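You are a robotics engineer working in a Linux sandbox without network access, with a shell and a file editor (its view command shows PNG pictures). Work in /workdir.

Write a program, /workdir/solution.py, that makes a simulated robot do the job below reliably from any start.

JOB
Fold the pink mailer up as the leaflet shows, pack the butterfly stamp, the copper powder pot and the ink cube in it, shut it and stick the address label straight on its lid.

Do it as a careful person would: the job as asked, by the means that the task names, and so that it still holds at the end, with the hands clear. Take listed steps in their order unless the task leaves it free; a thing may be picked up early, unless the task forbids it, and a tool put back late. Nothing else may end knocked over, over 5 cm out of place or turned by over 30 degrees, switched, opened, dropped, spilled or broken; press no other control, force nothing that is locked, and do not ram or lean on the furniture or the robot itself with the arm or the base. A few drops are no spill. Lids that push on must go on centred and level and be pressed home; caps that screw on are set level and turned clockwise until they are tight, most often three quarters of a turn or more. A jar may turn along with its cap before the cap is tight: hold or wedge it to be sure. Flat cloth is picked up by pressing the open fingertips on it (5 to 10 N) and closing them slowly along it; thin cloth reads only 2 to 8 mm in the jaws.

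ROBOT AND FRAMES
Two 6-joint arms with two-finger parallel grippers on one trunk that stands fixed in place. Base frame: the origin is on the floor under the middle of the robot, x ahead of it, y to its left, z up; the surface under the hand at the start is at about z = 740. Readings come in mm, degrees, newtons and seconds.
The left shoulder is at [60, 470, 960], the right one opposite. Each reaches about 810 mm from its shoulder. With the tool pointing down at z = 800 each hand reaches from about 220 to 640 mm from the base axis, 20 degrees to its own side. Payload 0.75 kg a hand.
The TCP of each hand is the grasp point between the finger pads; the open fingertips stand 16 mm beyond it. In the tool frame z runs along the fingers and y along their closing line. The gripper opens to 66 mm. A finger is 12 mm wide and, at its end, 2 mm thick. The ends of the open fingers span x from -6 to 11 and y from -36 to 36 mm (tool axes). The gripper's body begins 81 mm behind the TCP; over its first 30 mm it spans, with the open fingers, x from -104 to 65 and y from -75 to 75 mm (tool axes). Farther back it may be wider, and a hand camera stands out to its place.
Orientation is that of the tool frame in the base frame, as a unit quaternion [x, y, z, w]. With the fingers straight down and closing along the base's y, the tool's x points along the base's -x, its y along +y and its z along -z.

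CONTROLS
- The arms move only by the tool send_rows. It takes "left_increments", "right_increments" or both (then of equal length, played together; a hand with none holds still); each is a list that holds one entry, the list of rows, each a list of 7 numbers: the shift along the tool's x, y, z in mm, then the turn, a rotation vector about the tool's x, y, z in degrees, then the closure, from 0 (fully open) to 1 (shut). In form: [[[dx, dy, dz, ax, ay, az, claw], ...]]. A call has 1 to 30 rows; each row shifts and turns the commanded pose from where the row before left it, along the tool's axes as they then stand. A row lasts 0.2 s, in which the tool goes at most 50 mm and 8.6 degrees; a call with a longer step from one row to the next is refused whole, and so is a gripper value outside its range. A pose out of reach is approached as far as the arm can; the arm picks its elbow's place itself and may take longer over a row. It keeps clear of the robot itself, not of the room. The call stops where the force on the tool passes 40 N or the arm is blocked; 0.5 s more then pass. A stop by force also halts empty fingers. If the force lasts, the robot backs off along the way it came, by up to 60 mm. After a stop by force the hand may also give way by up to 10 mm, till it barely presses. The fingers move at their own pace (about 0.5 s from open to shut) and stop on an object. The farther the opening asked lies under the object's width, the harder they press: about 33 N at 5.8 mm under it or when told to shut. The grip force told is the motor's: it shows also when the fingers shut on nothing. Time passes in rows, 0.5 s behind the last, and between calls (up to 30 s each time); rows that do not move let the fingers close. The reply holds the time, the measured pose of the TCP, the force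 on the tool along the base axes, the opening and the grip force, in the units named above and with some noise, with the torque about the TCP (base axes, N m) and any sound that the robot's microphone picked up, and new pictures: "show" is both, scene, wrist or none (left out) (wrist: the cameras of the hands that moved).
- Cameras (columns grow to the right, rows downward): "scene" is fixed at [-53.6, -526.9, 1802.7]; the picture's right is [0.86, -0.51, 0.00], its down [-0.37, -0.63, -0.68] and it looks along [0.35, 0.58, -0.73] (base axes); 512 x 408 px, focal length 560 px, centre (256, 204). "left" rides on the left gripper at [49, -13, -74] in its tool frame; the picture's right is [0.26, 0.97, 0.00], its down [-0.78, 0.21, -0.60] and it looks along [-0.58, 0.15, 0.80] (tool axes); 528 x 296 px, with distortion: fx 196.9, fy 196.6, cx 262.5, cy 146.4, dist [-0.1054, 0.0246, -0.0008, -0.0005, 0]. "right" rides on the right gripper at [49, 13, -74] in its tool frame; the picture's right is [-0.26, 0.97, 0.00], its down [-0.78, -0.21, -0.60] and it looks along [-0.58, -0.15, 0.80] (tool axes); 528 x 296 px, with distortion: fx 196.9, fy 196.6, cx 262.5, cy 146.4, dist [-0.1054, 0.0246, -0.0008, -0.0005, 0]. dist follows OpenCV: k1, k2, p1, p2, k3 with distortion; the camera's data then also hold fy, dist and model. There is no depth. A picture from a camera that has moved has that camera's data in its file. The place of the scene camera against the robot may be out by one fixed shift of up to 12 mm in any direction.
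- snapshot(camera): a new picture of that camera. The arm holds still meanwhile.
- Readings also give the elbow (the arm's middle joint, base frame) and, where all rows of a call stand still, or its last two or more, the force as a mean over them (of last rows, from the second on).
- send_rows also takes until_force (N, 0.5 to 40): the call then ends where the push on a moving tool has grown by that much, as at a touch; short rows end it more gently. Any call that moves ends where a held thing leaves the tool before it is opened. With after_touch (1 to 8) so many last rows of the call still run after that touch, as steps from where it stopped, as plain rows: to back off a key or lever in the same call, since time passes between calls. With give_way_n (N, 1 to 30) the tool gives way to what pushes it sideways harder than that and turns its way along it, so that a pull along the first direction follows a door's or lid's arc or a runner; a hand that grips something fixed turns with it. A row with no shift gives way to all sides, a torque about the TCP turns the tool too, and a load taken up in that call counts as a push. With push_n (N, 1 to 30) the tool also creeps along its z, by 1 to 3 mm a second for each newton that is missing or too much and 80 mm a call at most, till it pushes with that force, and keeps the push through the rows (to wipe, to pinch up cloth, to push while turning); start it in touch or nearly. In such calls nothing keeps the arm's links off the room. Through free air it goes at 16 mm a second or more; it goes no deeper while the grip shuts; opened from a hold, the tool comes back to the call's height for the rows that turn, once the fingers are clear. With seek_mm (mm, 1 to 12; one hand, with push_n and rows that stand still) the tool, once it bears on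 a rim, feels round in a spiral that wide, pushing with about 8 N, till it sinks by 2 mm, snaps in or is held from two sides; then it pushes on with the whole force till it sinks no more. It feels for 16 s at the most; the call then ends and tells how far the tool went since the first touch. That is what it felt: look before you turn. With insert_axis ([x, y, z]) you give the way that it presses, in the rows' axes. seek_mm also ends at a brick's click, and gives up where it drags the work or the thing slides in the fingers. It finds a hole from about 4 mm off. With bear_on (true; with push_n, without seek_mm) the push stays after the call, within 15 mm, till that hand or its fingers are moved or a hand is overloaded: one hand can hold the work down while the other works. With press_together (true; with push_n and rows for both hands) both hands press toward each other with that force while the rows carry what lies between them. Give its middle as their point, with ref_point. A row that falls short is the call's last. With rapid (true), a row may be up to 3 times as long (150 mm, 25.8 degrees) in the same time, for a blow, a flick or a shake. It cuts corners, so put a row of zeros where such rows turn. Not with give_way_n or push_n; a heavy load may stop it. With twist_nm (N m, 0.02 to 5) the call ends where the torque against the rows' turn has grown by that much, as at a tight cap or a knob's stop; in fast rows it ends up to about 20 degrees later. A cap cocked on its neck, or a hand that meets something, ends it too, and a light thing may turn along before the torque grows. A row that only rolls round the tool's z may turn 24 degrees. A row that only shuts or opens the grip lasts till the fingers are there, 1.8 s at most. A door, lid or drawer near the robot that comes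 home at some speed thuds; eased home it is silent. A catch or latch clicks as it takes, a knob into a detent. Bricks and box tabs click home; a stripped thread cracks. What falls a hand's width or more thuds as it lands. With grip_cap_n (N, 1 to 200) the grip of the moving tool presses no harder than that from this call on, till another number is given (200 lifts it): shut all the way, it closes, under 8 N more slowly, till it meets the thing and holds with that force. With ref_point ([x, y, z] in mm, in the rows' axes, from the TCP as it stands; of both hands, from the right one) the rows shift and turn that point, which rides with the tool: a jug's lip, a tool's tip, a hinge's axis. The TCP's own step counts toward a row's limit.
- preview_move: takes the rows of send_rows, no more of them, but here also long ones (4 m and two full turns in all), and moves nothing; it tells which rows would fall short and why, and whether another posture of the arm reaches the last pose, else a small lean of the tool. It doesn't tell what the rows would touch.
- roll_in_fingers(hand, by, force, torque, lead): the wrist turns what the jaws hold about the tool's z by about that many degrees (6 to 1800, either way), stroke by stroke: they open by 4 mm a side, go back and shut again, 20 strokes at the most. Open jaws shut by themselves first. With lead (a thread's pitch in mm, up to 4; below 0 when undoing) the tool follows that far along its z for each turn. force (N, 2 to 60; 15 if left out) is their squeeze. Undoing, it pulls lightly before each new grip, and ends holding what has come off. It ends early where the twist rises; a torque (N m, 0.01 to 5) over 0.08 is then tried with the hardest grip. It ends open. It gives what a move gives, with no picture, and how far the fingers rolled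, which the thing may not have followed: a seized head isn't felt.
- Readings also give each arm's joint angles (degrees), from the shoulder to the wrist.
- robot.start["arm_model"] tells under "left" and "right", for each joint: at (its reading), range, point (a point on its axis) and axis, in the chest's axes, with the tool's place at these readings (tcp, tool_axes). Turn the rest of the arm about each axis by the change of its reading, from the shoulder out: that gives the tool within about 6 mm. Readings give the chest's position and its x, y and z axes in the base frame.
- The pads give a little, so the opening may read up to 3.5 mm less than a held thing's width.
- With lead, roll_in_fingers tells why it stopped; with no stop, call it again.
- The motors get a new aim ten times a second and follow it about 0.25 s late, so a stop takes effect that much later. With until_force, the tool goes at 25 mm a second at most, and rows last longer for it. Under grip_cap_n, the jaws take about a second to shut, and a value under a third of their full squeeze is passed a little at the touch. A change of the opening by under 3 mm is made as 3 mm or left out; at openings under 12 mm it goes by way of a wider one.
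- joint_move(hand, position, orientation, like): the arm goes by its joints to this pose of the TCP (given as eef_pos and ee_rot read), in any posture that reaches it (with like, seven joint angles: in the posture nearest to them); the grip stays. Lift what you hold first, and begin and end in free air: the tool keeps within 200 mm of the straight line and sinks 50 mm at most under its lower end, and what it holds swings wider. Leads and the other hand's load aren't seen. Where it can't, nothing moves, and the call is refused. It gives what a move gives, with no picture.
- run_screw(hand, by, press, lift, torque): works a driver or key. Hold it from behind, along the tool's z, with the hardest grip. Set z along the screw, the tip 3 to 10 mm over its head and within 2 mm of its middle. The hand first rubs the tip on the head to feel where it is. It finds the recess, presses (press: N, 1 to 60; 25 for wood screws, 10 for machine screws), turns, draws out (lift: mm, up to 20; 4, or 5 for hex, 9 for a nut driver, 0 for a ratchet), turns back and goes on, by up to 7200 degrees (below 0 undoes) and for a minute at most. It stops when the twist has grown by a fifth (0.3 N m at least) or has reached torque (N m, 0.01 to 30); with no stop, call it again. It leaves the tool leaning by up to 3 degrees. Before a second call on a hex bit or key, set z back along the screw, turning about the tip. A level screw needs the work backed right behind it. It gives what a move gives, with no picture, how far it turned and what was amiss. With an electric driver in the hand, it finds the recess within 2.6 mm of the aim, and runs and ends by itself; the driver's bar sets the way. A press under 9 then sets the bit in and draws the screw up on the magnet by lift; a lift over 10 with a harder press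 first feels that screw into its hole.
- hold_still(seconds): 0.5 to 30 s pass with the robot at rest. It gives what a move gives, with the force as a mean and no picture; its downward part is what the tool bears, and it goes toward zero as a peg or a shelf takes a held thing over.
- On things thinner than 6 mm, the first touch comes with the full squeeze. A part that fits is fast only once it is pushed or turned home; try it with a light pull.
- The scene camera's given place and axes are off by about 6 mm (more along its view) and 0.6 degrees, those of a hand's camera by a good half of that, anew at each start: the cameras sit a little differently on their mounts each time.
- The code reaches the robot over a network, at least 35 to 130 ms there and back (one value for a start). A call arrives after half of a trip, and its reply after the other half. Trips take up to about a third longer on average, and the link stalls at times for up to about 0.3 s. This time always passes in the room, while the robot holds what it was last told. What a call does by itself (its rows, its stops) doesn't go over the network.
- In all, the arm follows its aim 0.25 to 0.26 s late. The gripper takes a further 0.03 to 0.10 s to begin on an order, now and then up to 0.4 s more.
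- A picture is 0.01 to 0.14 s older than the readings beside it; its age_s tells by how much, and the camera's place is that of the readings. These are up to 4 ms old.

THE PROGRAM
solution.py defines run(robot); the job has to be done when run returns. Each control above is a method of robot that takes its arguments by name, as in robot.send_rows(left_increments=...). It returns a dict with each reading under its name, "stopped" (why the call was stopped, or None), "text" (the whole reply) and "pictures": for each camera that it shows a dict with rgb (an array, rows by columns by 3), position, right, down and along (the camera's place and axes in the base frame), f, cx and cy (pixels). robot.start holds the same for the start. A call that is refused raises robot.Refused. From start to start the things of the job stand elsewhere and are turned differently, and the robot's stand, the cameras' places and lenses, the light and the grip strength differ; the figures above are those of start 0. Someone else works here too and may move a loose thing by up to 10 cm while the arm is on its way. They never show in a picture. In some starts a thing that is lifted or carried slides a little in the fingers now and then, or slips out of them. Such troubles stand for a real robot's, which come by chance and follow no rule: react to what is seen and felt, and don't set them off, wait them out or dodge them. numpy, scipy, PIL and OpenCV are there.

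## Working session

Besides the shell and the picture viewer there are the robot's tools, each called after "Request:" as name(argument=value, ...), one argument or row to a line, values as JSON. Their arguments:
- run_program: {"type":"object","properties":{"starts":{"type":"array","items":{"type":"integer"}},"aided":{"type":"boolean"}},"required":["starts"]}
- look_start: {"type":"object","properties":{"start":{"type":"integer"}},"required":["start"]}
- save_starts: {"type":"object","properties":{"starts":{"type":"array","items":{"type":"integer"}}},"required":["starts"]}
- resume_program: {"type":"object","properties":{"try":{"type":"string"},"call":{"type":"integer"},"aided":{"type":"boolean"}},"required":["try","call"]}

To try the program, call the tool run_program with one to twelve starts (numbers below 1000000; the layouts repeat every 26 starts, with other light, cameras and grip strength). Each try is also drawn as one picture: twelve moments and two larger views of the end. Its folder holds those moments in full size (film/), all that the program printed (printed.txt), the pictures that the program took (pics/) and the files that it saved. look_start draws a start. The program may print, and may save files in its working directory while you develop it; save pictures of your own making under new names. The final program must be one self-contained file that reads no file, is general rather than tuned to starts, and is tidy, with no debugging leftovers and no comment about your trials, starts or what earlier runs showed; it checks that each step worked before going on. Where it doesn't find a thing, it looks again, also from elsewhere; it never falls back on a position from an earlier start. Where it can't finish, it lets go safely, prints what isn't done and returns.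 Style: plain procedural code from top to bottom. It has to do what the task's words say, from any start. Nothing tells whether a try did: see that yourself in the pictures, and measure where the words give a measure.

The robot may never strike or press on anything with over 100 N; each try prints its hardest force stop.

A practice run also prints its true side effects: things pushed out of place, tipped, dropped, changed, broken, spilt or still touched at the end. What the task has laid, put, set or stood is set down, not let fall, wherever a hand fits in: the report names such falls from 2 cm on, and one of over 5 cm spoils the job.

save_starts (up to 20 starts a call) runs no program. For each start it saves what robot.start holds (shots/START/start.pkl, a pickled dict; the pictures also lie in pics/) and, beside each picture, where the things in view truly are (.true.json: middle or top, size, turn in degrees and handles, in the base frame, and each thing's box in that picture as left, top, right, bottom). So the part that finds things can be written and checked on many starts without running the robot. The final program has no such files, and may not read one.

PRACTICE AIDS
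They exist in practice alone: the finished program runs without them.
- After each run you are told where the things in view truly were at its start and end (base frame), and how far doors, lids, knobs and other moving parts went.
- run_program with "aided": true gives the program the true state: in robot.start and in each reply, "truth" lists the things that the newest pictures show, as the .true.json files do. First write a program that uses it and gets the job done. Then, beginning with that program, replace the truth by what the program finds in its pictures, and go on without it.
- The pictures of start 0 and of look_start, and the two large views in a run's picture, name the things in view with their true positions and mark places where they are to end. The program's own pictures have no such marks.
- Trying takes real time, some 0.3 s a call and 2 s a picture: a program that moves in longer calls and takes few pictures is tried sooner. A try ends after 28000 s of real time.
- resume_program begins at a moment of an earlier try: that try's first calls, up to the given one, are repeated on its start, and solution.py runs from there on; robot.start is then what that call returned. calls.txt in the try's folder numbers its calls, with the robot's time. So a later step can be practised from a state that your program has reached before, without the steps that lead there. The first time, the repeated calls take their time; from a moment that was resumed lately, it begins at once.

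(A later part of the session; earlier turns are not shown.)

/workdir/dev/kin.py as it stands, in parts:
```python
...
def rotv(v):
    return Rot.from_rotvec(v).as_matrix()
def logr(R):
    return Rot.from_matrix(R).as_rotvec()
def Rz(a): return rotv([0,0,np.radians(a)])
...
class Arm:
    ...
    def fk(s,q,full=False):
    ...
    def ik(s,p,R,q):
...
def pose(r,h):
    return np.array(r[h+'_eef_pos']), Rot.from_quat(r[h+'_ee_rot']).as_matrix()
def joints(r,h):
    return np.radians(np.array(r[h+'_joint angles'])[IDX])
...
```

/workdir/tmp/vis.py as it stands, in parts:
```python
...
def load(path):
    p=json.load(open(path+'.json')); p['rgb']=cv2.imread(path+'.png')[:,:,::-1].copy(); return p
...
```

```bash
cd /workdir; cat > dev/see.py <<'E'
import cv2
from scipy.optimize import least_squares
from scipy.spatial import cKDTree
TOP=742.6
HALF=[(0,250.5),(56,250.5),(65,248),(71.5,241.5),(74,232.5),(74,204.7),(77,204.7),(77,197),(122,182),(122,148),(111,131),(96,115),(85,108.5),(77,106),(77,104.5),(85,104.5),(85,103),(108,101.5),(133.5,86),(133.5,58),(130,53.5),(130,52),(141,52),(143,48.5),(200.5,45),(200.5,7),(203.5,7),(203.5,-7),(200.5,-7),(200.5,-45),(143,-48.5),(141,-52),(130,-52),(130,-53.5),(133.5,-58),(133.5,-86),(108,-101.5),(85,-103),(85,-104),(10,-104),(8.5,-99),(5,-95.5),(0,-94)]
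def outline(half=HALF,step=0.5):
    poly=np.array(half+[(-x,y) for x,y in half[::-1][1:]],float)
    P=[];N=[]
    for a,b in zip(poly,poly[1:]):
        L=np.linalg.norm(b-a); n=max(1,int(L/step))
        P+=[a+(b-a)*(i+.5)/n for i in range(n)]; N+=[[-(b-a)[1]/L,(b-a)[0]/L]]*n
    return np.array(P),np.array(N)
OUT,OUTN=outline(); OUTT=cKDTree(OUT)
def cam_pose(p):
    U,_,V=np.linalg.svd(np.array([p['right'],p['down'],p['along']],float).T)
    return np.array(p['position'],float),U@V
def project(p,q):
    z=np.maximum(q[...,2],1e-3); x=q[...,0]/z; y=q[...,1]/z
    if 'dist' in p:
        k1,k2,p1,p2,k3=p['dist']; r2=np.minimum(x*x+y*y,6)
        k=1+k1*r2+k2*r2*r2
        x,y=x*k+2*p1*x*y+p2*(r2+2*x*x),y*k+p1*(r2+2*y*y)+2*p2*x*y
    return np.stack([p['f']*x+p['cx'],p.get('fy',p['f'])*y+p['cy']],-1)
def rays(p,uv):
    uv=np.asarray(uv,float).reshape(-1,2)
    xd=(uv[:,0]-p['cx'])/p['f']; yd=(uv[:,1]-p['cy'])/p.get('fy',p['f']); x,y=xd,yd
    if 'dist' in p:
        k1,k2,p1,p2,k3=p['dist']
        for i in range(20):
            r2=x*x+y*y; k=1+k1*r2+k2*r2*r2
            x,y=(xd-2*p1*x*y-p2*(r2+2*x*x))/k,(yd-p1*(r2+2*y*y)-2*p2*x*y)/k
    return np.stack([x,y,np.ones_like(x)],-1)
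def pinkness(rgb):
    f=cv2.GaussianBlur(rgb.astype(np.float32),(0,0),0.7)+6
    L=np.log(f); return L[...,2]+0.6*L[...,0]-1.6*L[...,1]
def dark_mask(rgb):
    v=cv2.GaussianBlur(rgb.max(-1).astype(np.float32),(0,0),0.7)
    return cv2.morphologyEx((v<0.42*np.percentile(v,85)).astype(np.uint8),cv2.MORPH_OPEN,np.ones((5,5)))
def pink_mask(rgb):
    k=pinkness(rgb); v=rgb.max(-1); lit=v>0.42*np.percentile(v,85)
    hi=np.percentile(k[lit],97); seed=lit&(k>hi-0.15)
    kp=np.median(k[seed])
    return k,kp,lit
def pink_edge(p):
    rgb=p['rgb']; k,kp,lit=pink_mask(rgb)
    f=rgb.astype(np.float32); lin=f[...,2]+0.45*f[...,0]-1.45*f[...,1]
    m=((k>kp-0.2)&lit).astype(np.uint8); m=cv2.morphologyEx(m,cv2.MORPH_OPEN,np.ones((3,3)))
    dark=cv2.dilate(dark_mask(rgb),np.ones((9,9)))
    core=cv2.erode(m,np.ones((5,5))).astype(np.float32); rest=(cv2.dilate(m,np.ones((7,7)))==0)*(dark==0).astype(np.float32)
    g=lambda w:cv2.GaussianBlur(lin*w,(0,0),4)/(cv2.GaussianBlur(w,(0,0),4)+1e-6)
    a=cv2.GaussianBlur(lin,(0,0),0.6)-(g(core)+g(rest))/2
    a=np.where(cv2.dilate(m,np.ones((7,7)))>0,a,-5); a=np.where(core>0,5,a).astype(np.float32)
    big=(cv2.resize(a,None,fx=4,fy=4,interpolation=cv2.INTER_LINEAR)>0).astype(np.uint8)
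    cs,_=cv2.findContours(big,cv2.RETR_EXTERNAL,cv2.CHAIN_APPROX_NONE)
    cs=[c[:,0] for c in cs if cv2.contourArea(c)>16*60]
    if not cs: return np.zeros((0,2))
    uv=(np.vstack(cs)[::4]+0.5)/4
    i=uv.astype(int); H,W=m.shape
    ok=(dark[i[:,1],i[:,0]]==0)&(uv[:,0]>3)&(uv[:,0]<W-3)&(uv[:,1]>3)&(uv[:,1]<H-3)
    return uv[ok]
def fit_camera(p,o,yaw,c,R,uv=None,prior=(15,0.08)):
    if uv is None: uv=pink_edge(p)
    d=rays(p,uv); B=Rz(yaw); x=np.zeros(6)
    def flat(x):
        cc=c+x[:3]; D=d@(rotv(x[3:])@R).T; t=(TOP-cc[2])/np.minimum(D[:,2],-1e-2)
        return ((cc+D*t[:,None]-o)@B)[:,:2],t*np.linalg.norm(d,axis=1)/p['f']
    for s in (12,12,8,6,4,3,2,2,1.5,1,1,1,1):
        P,px=flat(x); dist,j=OUTT.query(P)
        res=lambda x:((flat(x)[0]-OUT[j])*OUTN[j]).sum(1)/px
        r=res(x); J=np.stack([(res(x+np.eye(6)[i]*(1e-2 if i<3 else 1e-4))-r)/(1e-2 if i<3 else 1e-4) for i in range(6)],1)
        w=1/(1+(dist/px/s)**2)**2/s**2/8
        W=np.diag([prior[0]**-2]*3+[prior[1]**-2]*3)
        H=J.T@(J*w[:,None])+W
        x-=np.linalg.solve(H,J.T@(w*r)+W@x)
    P,px=flat(x); dist,j=OUTT.query(P)
    return c+x[:3],rotv(x[3:])@R,H,np.mean(dist/px<1.5),P,px
E
cat > tmp/a2.py <<'E'
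import pickle, glob, sys
exec(open('dev/kin.py').read()); exec(open('dev/see.py').read())
np.set_printoptions(precision=1,suppress=True,linewidth=200)
log=pickle.load(open(glob.glob('runs/005_start5/e1_*.pkl')[0],'rb'))
st=log[0][1]; o=np.array([388.7,16.7,0]); yaw=-89.6
out=[];ims=[]
for e in log[1:]:
    if e[0]=='snap': continue
    h,p,R,r=e
    if h not in r['pictures']: continue
    pic=r['pictures'][h]; c,C=cam_pose(pic)
    uv=pink_edge(pic)
    c2,C2,H,q,P,px=fit_camera(pic,o,yaw,c,C,uv)
    pm,Rm=pose(r,h); pt=c2+C2@C.T@(pm-c)
    print(h,len(uv),round(q,2),'dcam',c2-c,'drot',np.degrees(logr(C2@C.T)),'dtcp',pt-pm,'sd',np.sqrt(np.diag(np.linalg.inv(H)))[:3],'q',np.degrees(joints(r,h)).round(0))
    out.append((h,r,c2,C2,H,q,P,px))
    im=pic['rgb'].copy()
    W=np.c_[OUT[::6],np.zeros(len(OUT[::6]))]@Rz(yaw).T+o+[0,0,TOP]
    for a in project(pic,(W-c2)@C2):
        if 0<=a[0]<528 and 0<=a[1]<296: im[int(a[1]),int(a[0])]=(0,0,255)
    ims.append(im)
pickle.dump(out,open('tmp/fit5.pkl','wb'))
ims=ims[::4]
cv2.imwrite('tmp/a.png',np.vstack([np.hstack(ims[i:i+3]) for i in range(0,12,3)])[:,:,::-1])
E
python3 tmp/a2.py
```

```text
left 480 0.64 dcam [ 1.9 13.4  1.2] drot [-1.4  1.7  0.9] dtcp [ 1.1 11.9  2.9] sd [4.  2.3 3.1] q [ 58.  24.  89.  -8.  44. -69.]
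left 1233 0.58 dcam [-2.1 12.7  1.2] drot [-2.8  0.6 -0.1] dtcp [-2.9  9.3  4. ] sd [1.  0.6 0.6] q [ 38.  40.  64.   1.  68. -92.]
left 1193 0.38 dcam [-0.7 12.1  0.9] drot [-0.8  1.9  1.2] dtcp [-1.  12.3  0.3] sd [0.7 1.2 0.9] q [ 63.  19. 111. -39.  31.   4.]
left 751 0.68 dcam [-1.  11.   1.1] drot [-2.6  1.2  0.3] dtcp [-2.1  8.   3.9] sd [1.4 1.5 1.2] q [ 48.  22.  87.   6.  66. -58.]
left 1054 0.5 dcam [-7.8  3.3  7.4] drot [-1.7  2.1 -0.7] dtcp [-10.    0.6   5.1] sd [0.7 2.2 0.7] q [52. 51. 48. -7. 70. 47.]
left 636 0.86 dcam [-3.5  7.7  1.2] drot [-1.6  0.1  1.7] dtcp [-1.4  7.6  3.2] sd [0.6 0.8 0.7] q [ 44.  19. 113.  44.  30. -65.]
left 1140 0.41 dcam [-9.2  4.4  4.3] drot [-1.7  0.8  0.3] dtcp [-9.8  3.1  4.5] sd [0.9 1.9 2.8] q [ 39.  17. 101.   9.  41.   4.]
left 638 0.83 dcam [-4.8 10.7  4.3] drot [-1.7  1.7  0.7] dtcp [-5.9  9.5  4.5] sd [0.7 1.2 0.8] q [60. 33. 84. -4. 47.  1.]
left 520 1.0 dcam [ 3.9 10.8  5. ] drot [-2.3 -0.2  1. ] dtcp [5.1 8.  7.4] sd [1.1 1.1 1.3] q [  28.   32.   76.   30.   60. -148.]
left 888 0.59 dcam [-6.   1.8  8.6] drot [-2.1  1.4  0.3] dtcp [-7.7 -0.5  7.3] sd [0.6 1.3 0.5] q [44. 42. 72.  4. 56. 44.]
left 983 0.56 dcam [-6.2  3.6  6.8] drot [-1.6  0.4  1.2] dtcp [-5.7  2.9  7.7] sd [0.5 0.9 1.2] q [ 35.  28.  99.  32.  43. -12.]
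left 407 0.98 dcam [10.1  8.1  4.9] drot [-2.1  1.2  1.1] dtcp [9.5 4.8 7.3] sd [1.3 1.9 1.5] q [  49.   30.   91.   19.   47. -143.]
left 973 0.59 dcam [ 1.4 12.  -1. ] drot [-2.1  1.   0.1] dtcp [0.5 9.7 1.5] sd [0.8 0.6 0.6] q [ 42.  27.  93.   3.  42. -88.]
left 968 0.45 dcam [-7.7  5.1  3.4] drot [-1.3  0.5  1. ] dtcp [-7.4  5.4  3.7] sd [1.4 1.5 2.3] q [ 41.   2. 125.  16.  23.  -4.]
left 747 0.68 dcam [-5.8 12.6  3.7] drot [-3.2  1.3 -0.1] dtcp [-7.5  8.5  5.4] sd [0.8 1.3 0.9] q [ 45.  52.  49.   1.  78. -21.]
left 743 0.6 dcam [-2.9  6.7  2.5] drot [-1.5  1.   0.8] dtcp [-3.1  5.9  3.1] sd [0.6 0.7 0.6] q [ 44.  28. 105.  10.  32. -21.]
left 1016 0.66 dcam [-4.5  4.1  7.7] drot [-1.8  1.2  0.4] dtcp [-5.7  2.3  7.3] sd [0.4 0.7 0.5] q [50. 28. 96. 10. 44. 24.]
left 1169 0.41 dcam [-2.2  6.  12.1] drot [-1.9  0.   1.1] dtcp [-1.2  5.1 13.8] sd [2.  1.1 2.5] q [ 22.  35.  82.  53.  61. -15.]
left 938 0.68 dcam [-3.6  7.4  6.1] drot [-2.4  1.8  0.8] dtcp [-5.2  5.3  5.8] sd [0.3 0.8 0.5] q [54. 32. 90.  6. 45. 20.]
left 648 0.72 dcam [-5.2 -0.6  7.7] drot [-2.4  1.6 -0.5] dtcp [-7.  -4.1  5.5] sd [1.  1.  0.8] q [46. 34. 83.  0. 61. 66.]
left 884 0.7 dcam [-3.2  2.9  9.5] drot [-1.9  1.6  0.7] dtcp [-5.1  1.   8.8] sd [0.6 1.1 0.6] q [49. 32. 85. 14. 56. 29.]
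left 961 0.77 dcam [-3.2  4.1  9.8] drot [-1.8  1.4  1. ] dtcp [-4.3  2.7  9.7] sd [0.4 1.  0.6] q [49. 30. 91. 21. 48. 14.]
left 811 0.73 dcam [-1.9 12.1  1.4] drot [-2.5  1.5  0.5] dtcp [-3.3  9.   3.7] sd [0.7 0.4 0.5] q [ 43.  39.  75.  -1.  63. -62.]
left 787 0.6 dcam [-1.2 11.   1.1] drot [-1.8  1.   0.4] dtcp [-1.7  9.6  2.6] sd [0.9 1.1 0.9] q [ 48.  22.  98.   9.  41. -37.]
right 602 0.72 dcam [-2.6 -0.3 -0.9] drot [ 0.1  0.8 -1. ] dtcp [-1.7 -0.3 -0.8] sd [3.1 1.5 1. ] q [ 43.  48.  58.  32.  62. -59.]
right 776 0.56 dcam [ 1.7  0.8 -0.4] drot [ 1.  -0.1 -0.4] dtcp [ 1.7  1.5 -0.5] sd [1.2 1.9 1.2] q [54. 27. 84. -2. 57. 69.]
right 780 0.66 dcam [-1.3  1.1 -0.4] drot [ 0.6  0.6 -1.2] dtcp [-0.7  0.6 -0.4] sd [0.9 1.8 0.7] q [57. 32. 82.  6. 43. -6.]
right 366 0.99 dcam [ 0.8 -1.5 -2.8] drot [ 0.5  0.8 -0.9] dtcp [ 0.9 -0.5 -1.9] sd [1.3 1.2 1.4] q [  52.   28.   95.   17.   36. -119.]
right 844 0.59 dcam [-3.1  3.4 -1.2] drot [ 0.4 -0.  -0.8] dtcp [-2.4  3.  -0.8] sd [1.3 2.6 1. ] q [54. 29. 88. 10. 46.  2.]
right 669 0.68 dcam [-1.5 -3.  -1.8] drot [ 1.3 -0.5 -0.1] dtcp [-0.8 -1.5 -1.9] sd [1.4 2.7 0.9] q [57. 38. 66.  0. 69. 82.]
right 1142 0.51 dcam [-3.6  3.7  1.1] drot [-0.2  0.4 -0.9] dtcp [-3.2  2.8  0.7] sd [0.6 0.7 1.2] q [ 29.  36.  86.  48.  58. -16.]
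right 419 0.89 dcam [ 3.6 -0.5 -0.7] drot [ 0.1  1.1 -0.6] dtcp [ 2.8 -0.1 -0.1] sd [1.8 2.1 1.9] q [ 54.  34.  82.   6.  54. -96.]
right 440 0.95 dcam [-2.1  2.7 -0.4] drot [-0.4 -0.  -0.2] dtcp [-1.9  2.4 -0.9] sd [1.9 1.7 1.7] q [  42.   35.   79.   21.   59. -113.]
right 1155 0.42 dcam [-1.   0.7 -0.3] drot [ 0.8  0.3 -0.5] dtcp [-1.   0.9 -0.2] sd [1.1 3.2 1.3] q [52. 46. 50. -4. 69. 21.]
right 909 0.33 dcam [ 1.2  0.2 -2.8] drot [ 1.   0.9 -1.1] dtcp [ 1.7  0.8 -2. ] sd [5.  2.4 3.7] q [ 58.  28.  81. -16.  45. -51.]
right 712 0.62 dcam [-1.8 -1.2 -3.6] drot [ 0.8  0.2 -0.6] dtcp [-1.3 -0.6 -2.7] sd [1.2 1.4 0.8] q [ 46.  44.  60.  11.  64. -40.]
right 760 0.64 dcam [-0.9  3.3 -1.5] drot [ 0.7  0.1 -1. ] dtcp [-0.4  3.  -1.2] sd [0.9 2.1 0.8] q [57. 36. 74. -6. 58. 11.]
right 842 0.43 dcam [-1.9  0.7 -4.4] drot [ 0.4  0.9 -0.8] dtcp [-1.2  1.  -3.6] sd [2.9 0.8 2.1] q [  38.   19.  111.   62.   25. -140.]
right 401 0.81 dcam [ 0.3 -0.  -2.6] drot [ 0.8  0.9 -1. ] dtcp [ 0.8  0.9 -1.3] sd [2.1 1.7 2.2] q [ 56.  29.  99.  17.  24. -94.]
right 343 0.93 dcam [-4.2 -0.5 -3.6] drot [-0.   0.4 -0.8] dtcp [-3.4  0.1 -3.3] sd [2.3 1.8 1.2] q [  34.   40.   76.   49.   56. -145.]
right 892 0.51 dcam [-1.8  0.9 -0.9] drot [ 0.6 -0.7 -0.3] dtcp [-1.1  1.3 -0.5] sd [1.2 1.6 0.7] q [48. 53. 47. -7. 67. 78.]
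right 1130 0.67 dcam [3.2 2.8 0.7] drot [ 0.4  0.2 -1.3] dtcp [3.  2.  0.5] sd [0.3 0.9 0.4] q [61. 39. 76.  3. 48. 61.]
right 870 0.57 dcam [-2.   2.5 -1.1] drot [ 0.8  0.6 -1. ] dtcp [-1.4  2.2 -0.8] sd [0.9 1.7 0.8] q [57. 25. 98.  3. 28. -4.]
right 607 0.63 dcam [-1.5 -0.7 -5.6] drot [ 0.8  0.7 -0.7] dtcp [-0.9  0.1 -4.3] sd [1.5 0.8 1.8] q [  42.   24.  106.   49.   26. -140.]
right 1057 0.4 dcam [-1.5  1.7 -4.7] drot [ 0.7  0.2 -0.1] dtcp [-1.5  2.  -3.9] sd [1.6 1.  1.9] q [ 28.  29.  86.  40.  48. -62.]
right 680 0.56 dcam [-0.6  1.2 -3.3] drot [ 0.5  0.9 -0.9] dtcp [-0.2  1.8 -2.6] sd [2.8 1.5 1.1] q [ 53.  43.  61.   9.  52. -73.]
right 913 0.39 dcam [-1.5  3.2 -3.2] drot [ 0.7  0.3 -0.5] dtcp [-1.2  3.4 -2.6] sd [2.7 2.7 1.5] q [ 46.  34.  75.   5.  46. -32.]
right 988 0.4 dcam [-2.9  2.8 -2.4] drot [ 0.2 -0.  -0.5] dtcp [-2.3  2.7 -2.1] sd [1.2 0.7 2.1] q [ 26.  38.  74.  40.  69. -38.]
```

View /workdir/tmp/a.png

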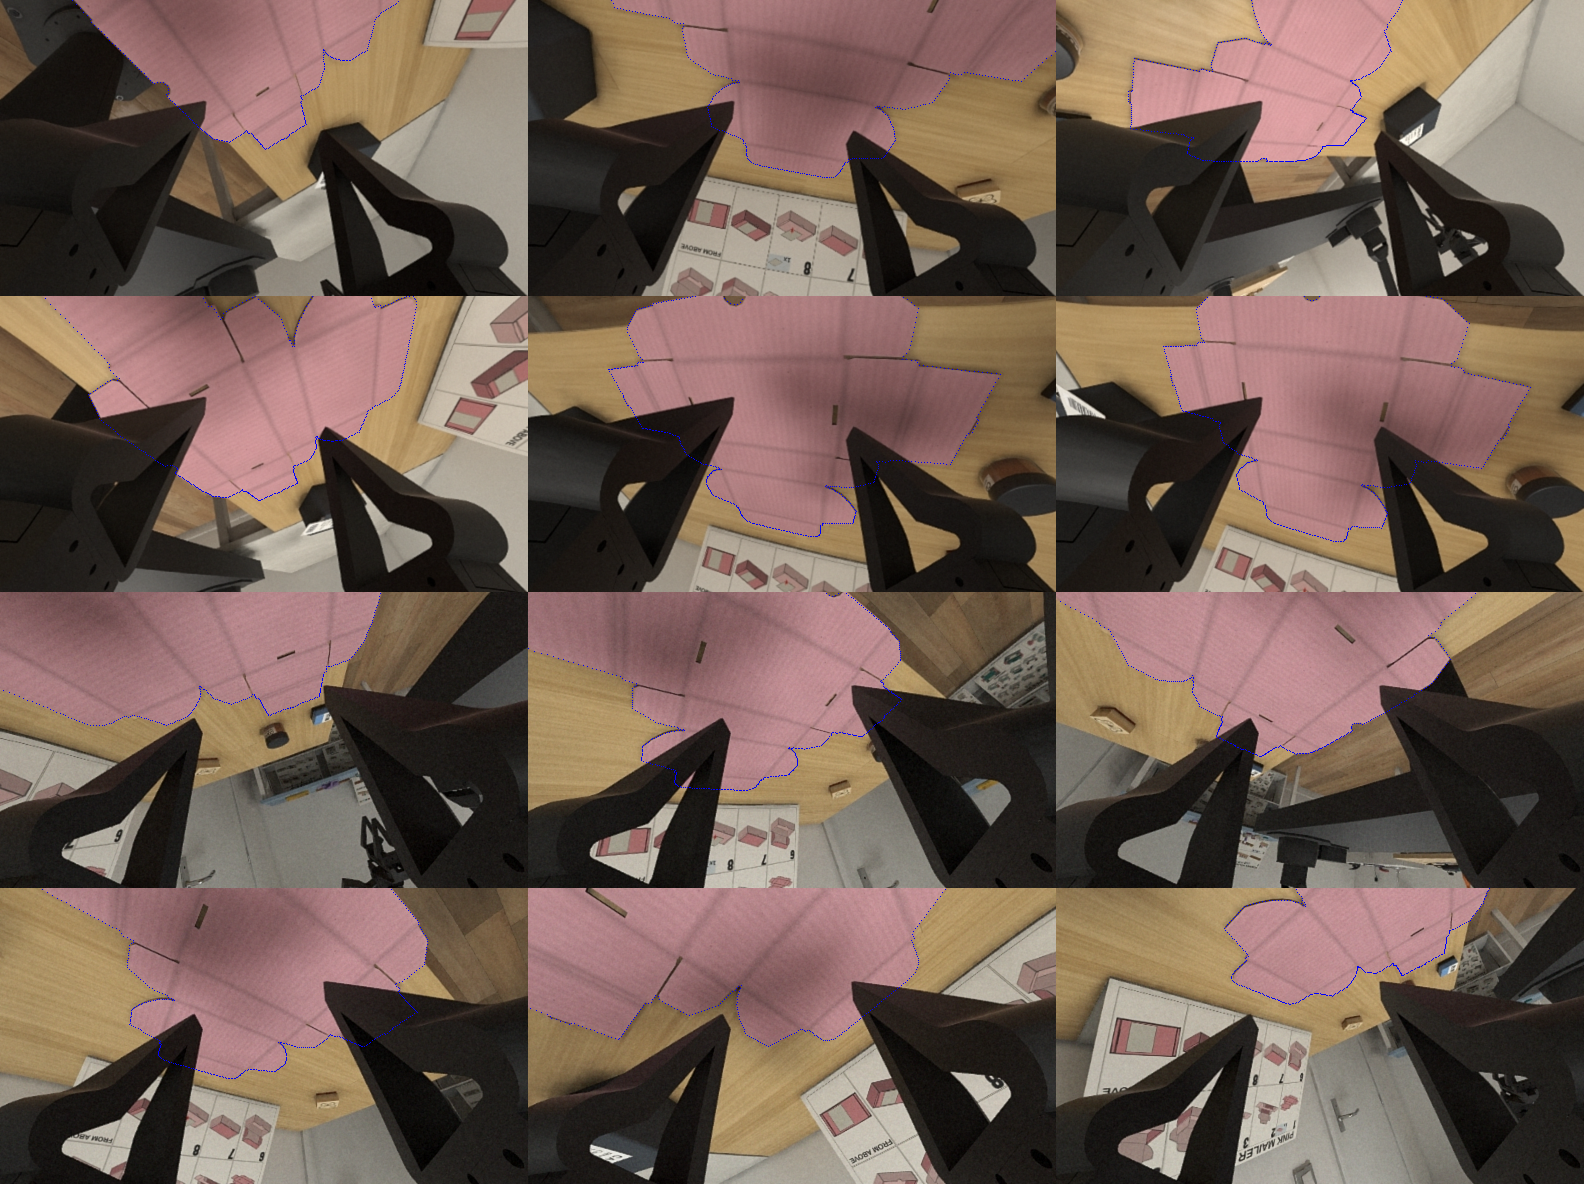

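```bash
cd /workdir; cat > tmp/a3.py <<'E'
import pickle, glob, sys
exec(open('dev/kin.py').read()); exec(open('dev/see.py').read())
np.set_printoptions(precision=2,suppress=True,linewidth=200)
log=pickle.load(open(glob.glob('runs/005_start5/e1_*.pkl')[0],'rb'))
st=log[0][1]; arms={h:Arm(st,h) for h in ('left','right')}
fits=pickle.load(open('tmp/fit5.pkl','rb'))
cmds={e[3]['t']:e for e in log[1:] if e[0]!='snap'}
def grav(arm,q):
    p,R,J,P,A=arm.fk(q,True)
    ms=[(P[1]+P[2])/2,(P[2]+P[4])/2,(P[4]+p)/2]; w=[0.9,0.9,1.0]; first=[1,2,4]
    t=np.zeros(6)
    for m,wi,f in zip(ms,w,[1,3,5]):
        for j in range(f+1): t[j]+=A[j]@np.cross(m-P[j],[0,0,-9.81*wi])/1000
    return t
for h in arms:
    D=[f for f in fits if f[0]==h]; arm=arms[h]
    pre=[]
    for _,r,c2,C2,H,qq,P,px in D:
        pm,Rm=pose(r,h); q,_=arm.ik(pm,Rm,joints(r,h)); c,C=cam_pose(r['pictures'][h])
        qc,_=arm.ik(cmds[r['t']][1],cmds[r['t']][2],q)
        pre.append((q,Rm.T@(c-pm),Rm.T@C,c2,C2,np.linalg.cholesky(H).T,grav(arm,q),np.degrees(qc-q)))
    print('grav',np.array([p[6] for p in pre]).mean(0),np.array([p[6] for p in pre]).std(0))
    def res(x,mode,raw=False):
        o=[]
        for q,ct,Ct,c2,C2,L,g,e in pre:
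            dq=x[:6].copy()
            if 'g' in mode: dq+=x[12:18]*g
            if 's' in mode: dq+=x[12:18]*np.tanh(g/0.05)
            if 'e' in mode: dq+=x[18:24]*e
            p,R=arm.fk(q+np.radians(dq))
            c=p+R@(ct+x[6:9]); C=R@rotv(np.radians(x[9:12]))@Ct
            d=np.r_[c-c2,logr(C@C2.T)]
            o.append(L@d if not raw else np.r_[c+C@Ct.T@(-ct)-(c2+C2@Ct.T@(-ct)),np.degrees(d[3:])])
        if raw: return np.array(o)
        return np.r_[np.concatenate(o),x/np.array([3]*6+[5]*3+[0.5]*3+[1]*12)]
    for mode in ('','g','s','e','ge'):
        s=least_squares(res,np.zeros(24),args=(mode,))
        print(h,mode,'chi2/n',round(2*s.cost/len(pre)/6,2),'rms',np.sqrt((res(s.x,mode,True)**2).mean(0)),'\n   ',s.x[:6],s.x[6:12],s.x[12:18],s.x[18:])
E
python3 tmp/a3.py
```

```text
grav [ 0.    8.53  3.96 -0.1   0.18  0.  ] [0.   1.09 0.25 0.17 0.13 0.  ]
left  chi2/n 9.47 rms [1.83 1.5  1.32 0.51 0.36 0.37] 
    [-0.8  -0.03  0.06  2.72 -0.04 -1.6 ] [ 7.65 -2.42 -5.96 -0.01 -0.18 -0.03] [0. 0. 0. 0. 0. 0.] [0. 0. 0. 0. 0. 0.]
left g chi2/n 8.75 rms [1.62 1.34 1.29 0.45 0.32 0.38] 
    [-0.84 -0.62  0.14  2.79 -0.02 -1.6 ] [ 7.25 -2.33 -3.42 -0.02 -0.1  -0.01] [-0.    0.01  0.06  0.72  0.02 -0.01] [0. 0. 0. 0. 0. 0.]
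left s chi2/n 9.26 rms [1.8  1.48 1.3  0.5  0.35 0.37] 
    [-0.82 -0.09  0.07  2.75  0.06 -1.61] [ 7.6  -2.43 -5.52 -0.01 -0.17 -0.04] [ 0.   -0.01  0.01  0.06 -0.07 -0.08] [0. 0. 0. 0. 0. 0.]
left e chi2/n 7.16 rms [1.75 1.45 1.29 0.49 0.35 0.29] 
    [-0.75  0.07 -0.07  2.78 -0.08 -1.54] [ 8.15 -2.22 -6.64  0.02 -0.17  0.01] [-0. -0.  0. -0.  0.  0.] [-0.28 -0.08 -0.18 -0.33 -0.17 -0.52]
left ge chi2/n 6.2 rms [1.45 1.24 1.27 0.42 0.31 0.3 ] 
    [-0.82 -0.86  0.06  2.87 -0.09 -1.62] [ 7.49 -2.25 -3.25  0.02 -0.06  0.  ] [-0.    0.04  0.08  0.86  0.14 -0.01] [-0.26 -0.08 -0.1  -0.32 -0.07 -0.55]
grav [ 0.    9.18  4.16 -0.15  0.21  0.  ] [0.   0.83 0.23 0.21 0.16 0.  ]
right  chi2/n 7.78 rms [1.6  1.45 1.2  0.38 0.37 0.4 ] 
    [ 0.12 -0.05 -0.02 -0.14 -0.14  1.19] [ 0.29  1.57  1.95 -0.15 -0.14 -0.01] [0. 0. 0. 0. 0. 0.] [0. 0. 0. 0. 0. 0.]
right g chi2/n 7.16 rms [1.54 1.36 1.14 0.36 0.35 0.4 ] 
    [ 0.08  0.17 -0.89 -0.06 -0.06  1.17] [ 0.23  1.55  2.45 -0.17 -0.19 -0.04] [-0.   -0.03  0.23  0.3  -0.38  0.  ] [0. 0. 0. 0. 0. 0.]
right s chi2/n 7.49 rms [1.57 1.54 1.19 0.38 0.38 0.4 ] 
    [ 0.09  0.06 -0.1  -0.07 -0.03  1.1 ] [ 0.22  1.9   1.38 -0.1  -0.16  0.03] [ 0.    0.01 -0.01  0.02 -0.11 -0.1 ] [0. 0. 0. 0. 0. 0.]
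right e chi2/n 5.59 rms [1.28 1.35 1.24 0.34 0.34 0.32] 
    [ 0.12 -0.07  0.08 -0.04 -0.28  1.11] [ 0.37  1.5   1.39 -0.16 -0.12 -0.05] [-0.  0. -0.  0.  0.  0.] [-0.52 -0.02 -0.11 -0.1  -0.19 -0.32]
right ge chi2/n 4.99 rms [1.27 1.37 1.12 0.34 0.34 0.33] 
    [ 0.11  0.68 -1.21 -0.   -0.15  1.14] [ 0.37  1.64  1.08 -0.13 -0.17 -0.07] [-0.   -0.07  0.29  0.19 -0.46 -0.  ] [-0.53 -0.01 -0.08 -0.17 -0.16 -0.4 ]
```

```bash
cd /workdir; cat > tmp/a4.py <<'E'
import pickle, glob, sys
exec(open('dev/kin.py').read()); exec(open('dev/see.py').read())
fits=pickle.load(open('tmp/fit5.pkl','rb'))
o=np.array([388.7,16.7,0]); yaw=-89.6
sc=5
u,v=np.meshgrid(np.arange(-210,210.01,1/sc),np.arange(260,-115,-1/sc))
W=(np.stack([u,v,0*u],-1)@Rz(yaw).T+o+[0,0,TOP]).astype(np.float32)
acc=0;aw=0
for h,r,c,C,H,q,P,px in fits:
    p=r['pictures'][h]; Q=(W-c)@C; uv=project(p,Q).astype(np.float32)-0.5
    ok=(cv2.dilate(dark_mask(p['rgb']),np.ones((9,9)))==0).astype(np.float32)
    d=np.linalg.norm(Q,axis=-1); w=cv2.remap(ok,uv[...,0],uv[...,1],cv2.INTER_LINEAR)*(Q[...,2]>0.55*d)*((c[2]-TOP)/d)**6/d**4
    im=p['rgb'].astype(np.float32); im=im/np.percentile(im[...,0],90)*210
    acc=acc+cv2.remap(im,uv[...,0],uv[...,1],cv2.INTER_CUBIC)*w[...,None]; aw=aw+w
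acc=acc+acc[:,::-1]; aw=aw+aw[:,::-1]
out=acc/(aw[...,None]+1e-30)
out=np.clip((out-120)*1.8+130,0,255).astype(np.uint8)
for a in OUT[::4]: out[int(round((260-a[1])*sc)),int(round((a[0]+210)*sc))]=(0,0,255)
for a,b in [((88.2,-52),(88.2,52)),((141.25,-52),(141.25,52)),((148.1,-52),(148.1,52)),((0,51.5),(85,51.5)),((0,-51.5),(85,-51.5)),((0,104.6),(77,104.6)),((0,204.7),(77,204.7)),((76.8,105),(76.8,204)),((84.8,52),(84.8,104)),((84.8,-52),(84.8,-104))]:
    for t in np.linspace(0,1,20):
        x=np.array(a)*t+np.array(b)*(1-t); cv2.circle(out,(int(round((x[0]+210)*sc)),int(round((260-x[1])*sc))),1,(0,120,0),-1)
cv2.imwrite('tmp/a.png',out[:,200*sc:,::-1])
E
python3 tmp/a4.py
```

```text
(no output)
```

View /workdir/tmp/a.png

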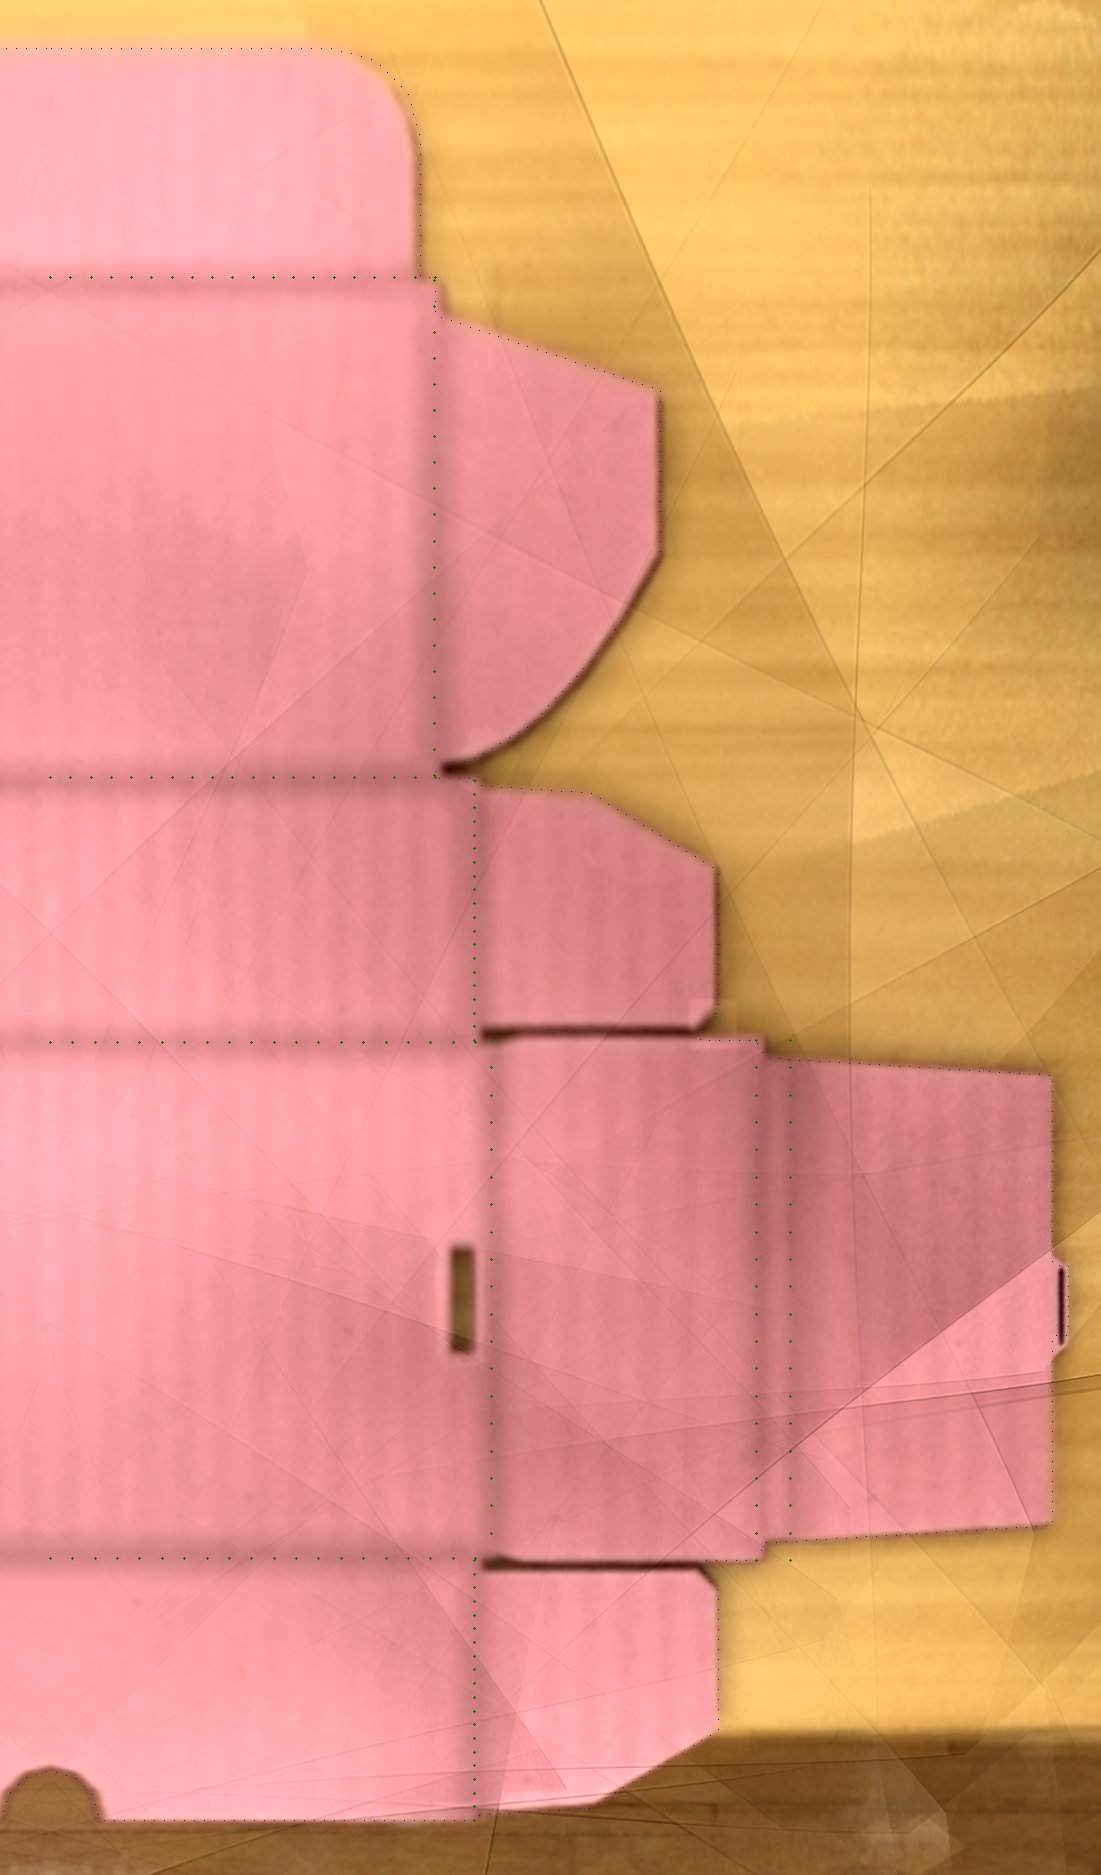

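```bash
cd /workdir
cat > tmp/a5.py <<'E'
import pickle, glob, sys
exec(open('dev/kin.py').read()); exec(open('dev/see.py').read())
fits=pickle.load(open('tmp/fit5.pkl','rb'))
off={'left':[7.5,-2.3,-5.5],'right':[0.3,1.55,1.7]}
ims=[]
for h in off:
    D=[f for f in fits if f[0]==h]
    im=np.median([f[1]['pictures'][h]['rgb'] for f in D],0)
    im=(np.clip(im/150,0,1)**0.6*255).astype(np.uint8)
    r=D[0][1]; p=r['pictures'][h]; pm,Rm=pose(r,h); c,C=cam_pose(p); ct=Rm.T@(c-pm); Ct=Rm.T@C
    print(h,ct,Ct.T)
    im=cv2.resize(im,None,fx=3,fy=3,interpolation=cv2.INTER_CUBIC)
    for P in [(x,y,16) for x in (-6,0,6) for y in (-33,33)]+[(0,y,0) for y in (-33,33)]:
        a=project(p,(np.array(P)-ct-off[h])@Ct)*3
        cv2.circle(im,(int(a[0]),int(a[1])),2,(255,0,0),-1)
    ims.append(im[150:])
cv2.imwrite('tmp/a.png',np.vstack(ims)[:,:,::-1])
E
python3 tmp/a5.py
```

```text
left [ 48.69518334 -12.54215122 -73.30575395] [[ 2.56019967e-01  9.66671477e-01  1.77808755e-04]
 [-7.75516472e-01  2.05502953e-01 -5.96944501e-01]
 [-5.77085763e-01  1.52691818e-01  8.02282513e-01]]
right [ 48.65664938  13.26227547 -73.53402288] [[-2.57709410e-01  9.66222463e-01 -1.12442581e-04]
 [-7.74852557e-01 -2.06737034e-01 -5.97380376e-01]
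 [-5.77225584e-01 -1.53863418e-01  8.01958025e-01]]
```

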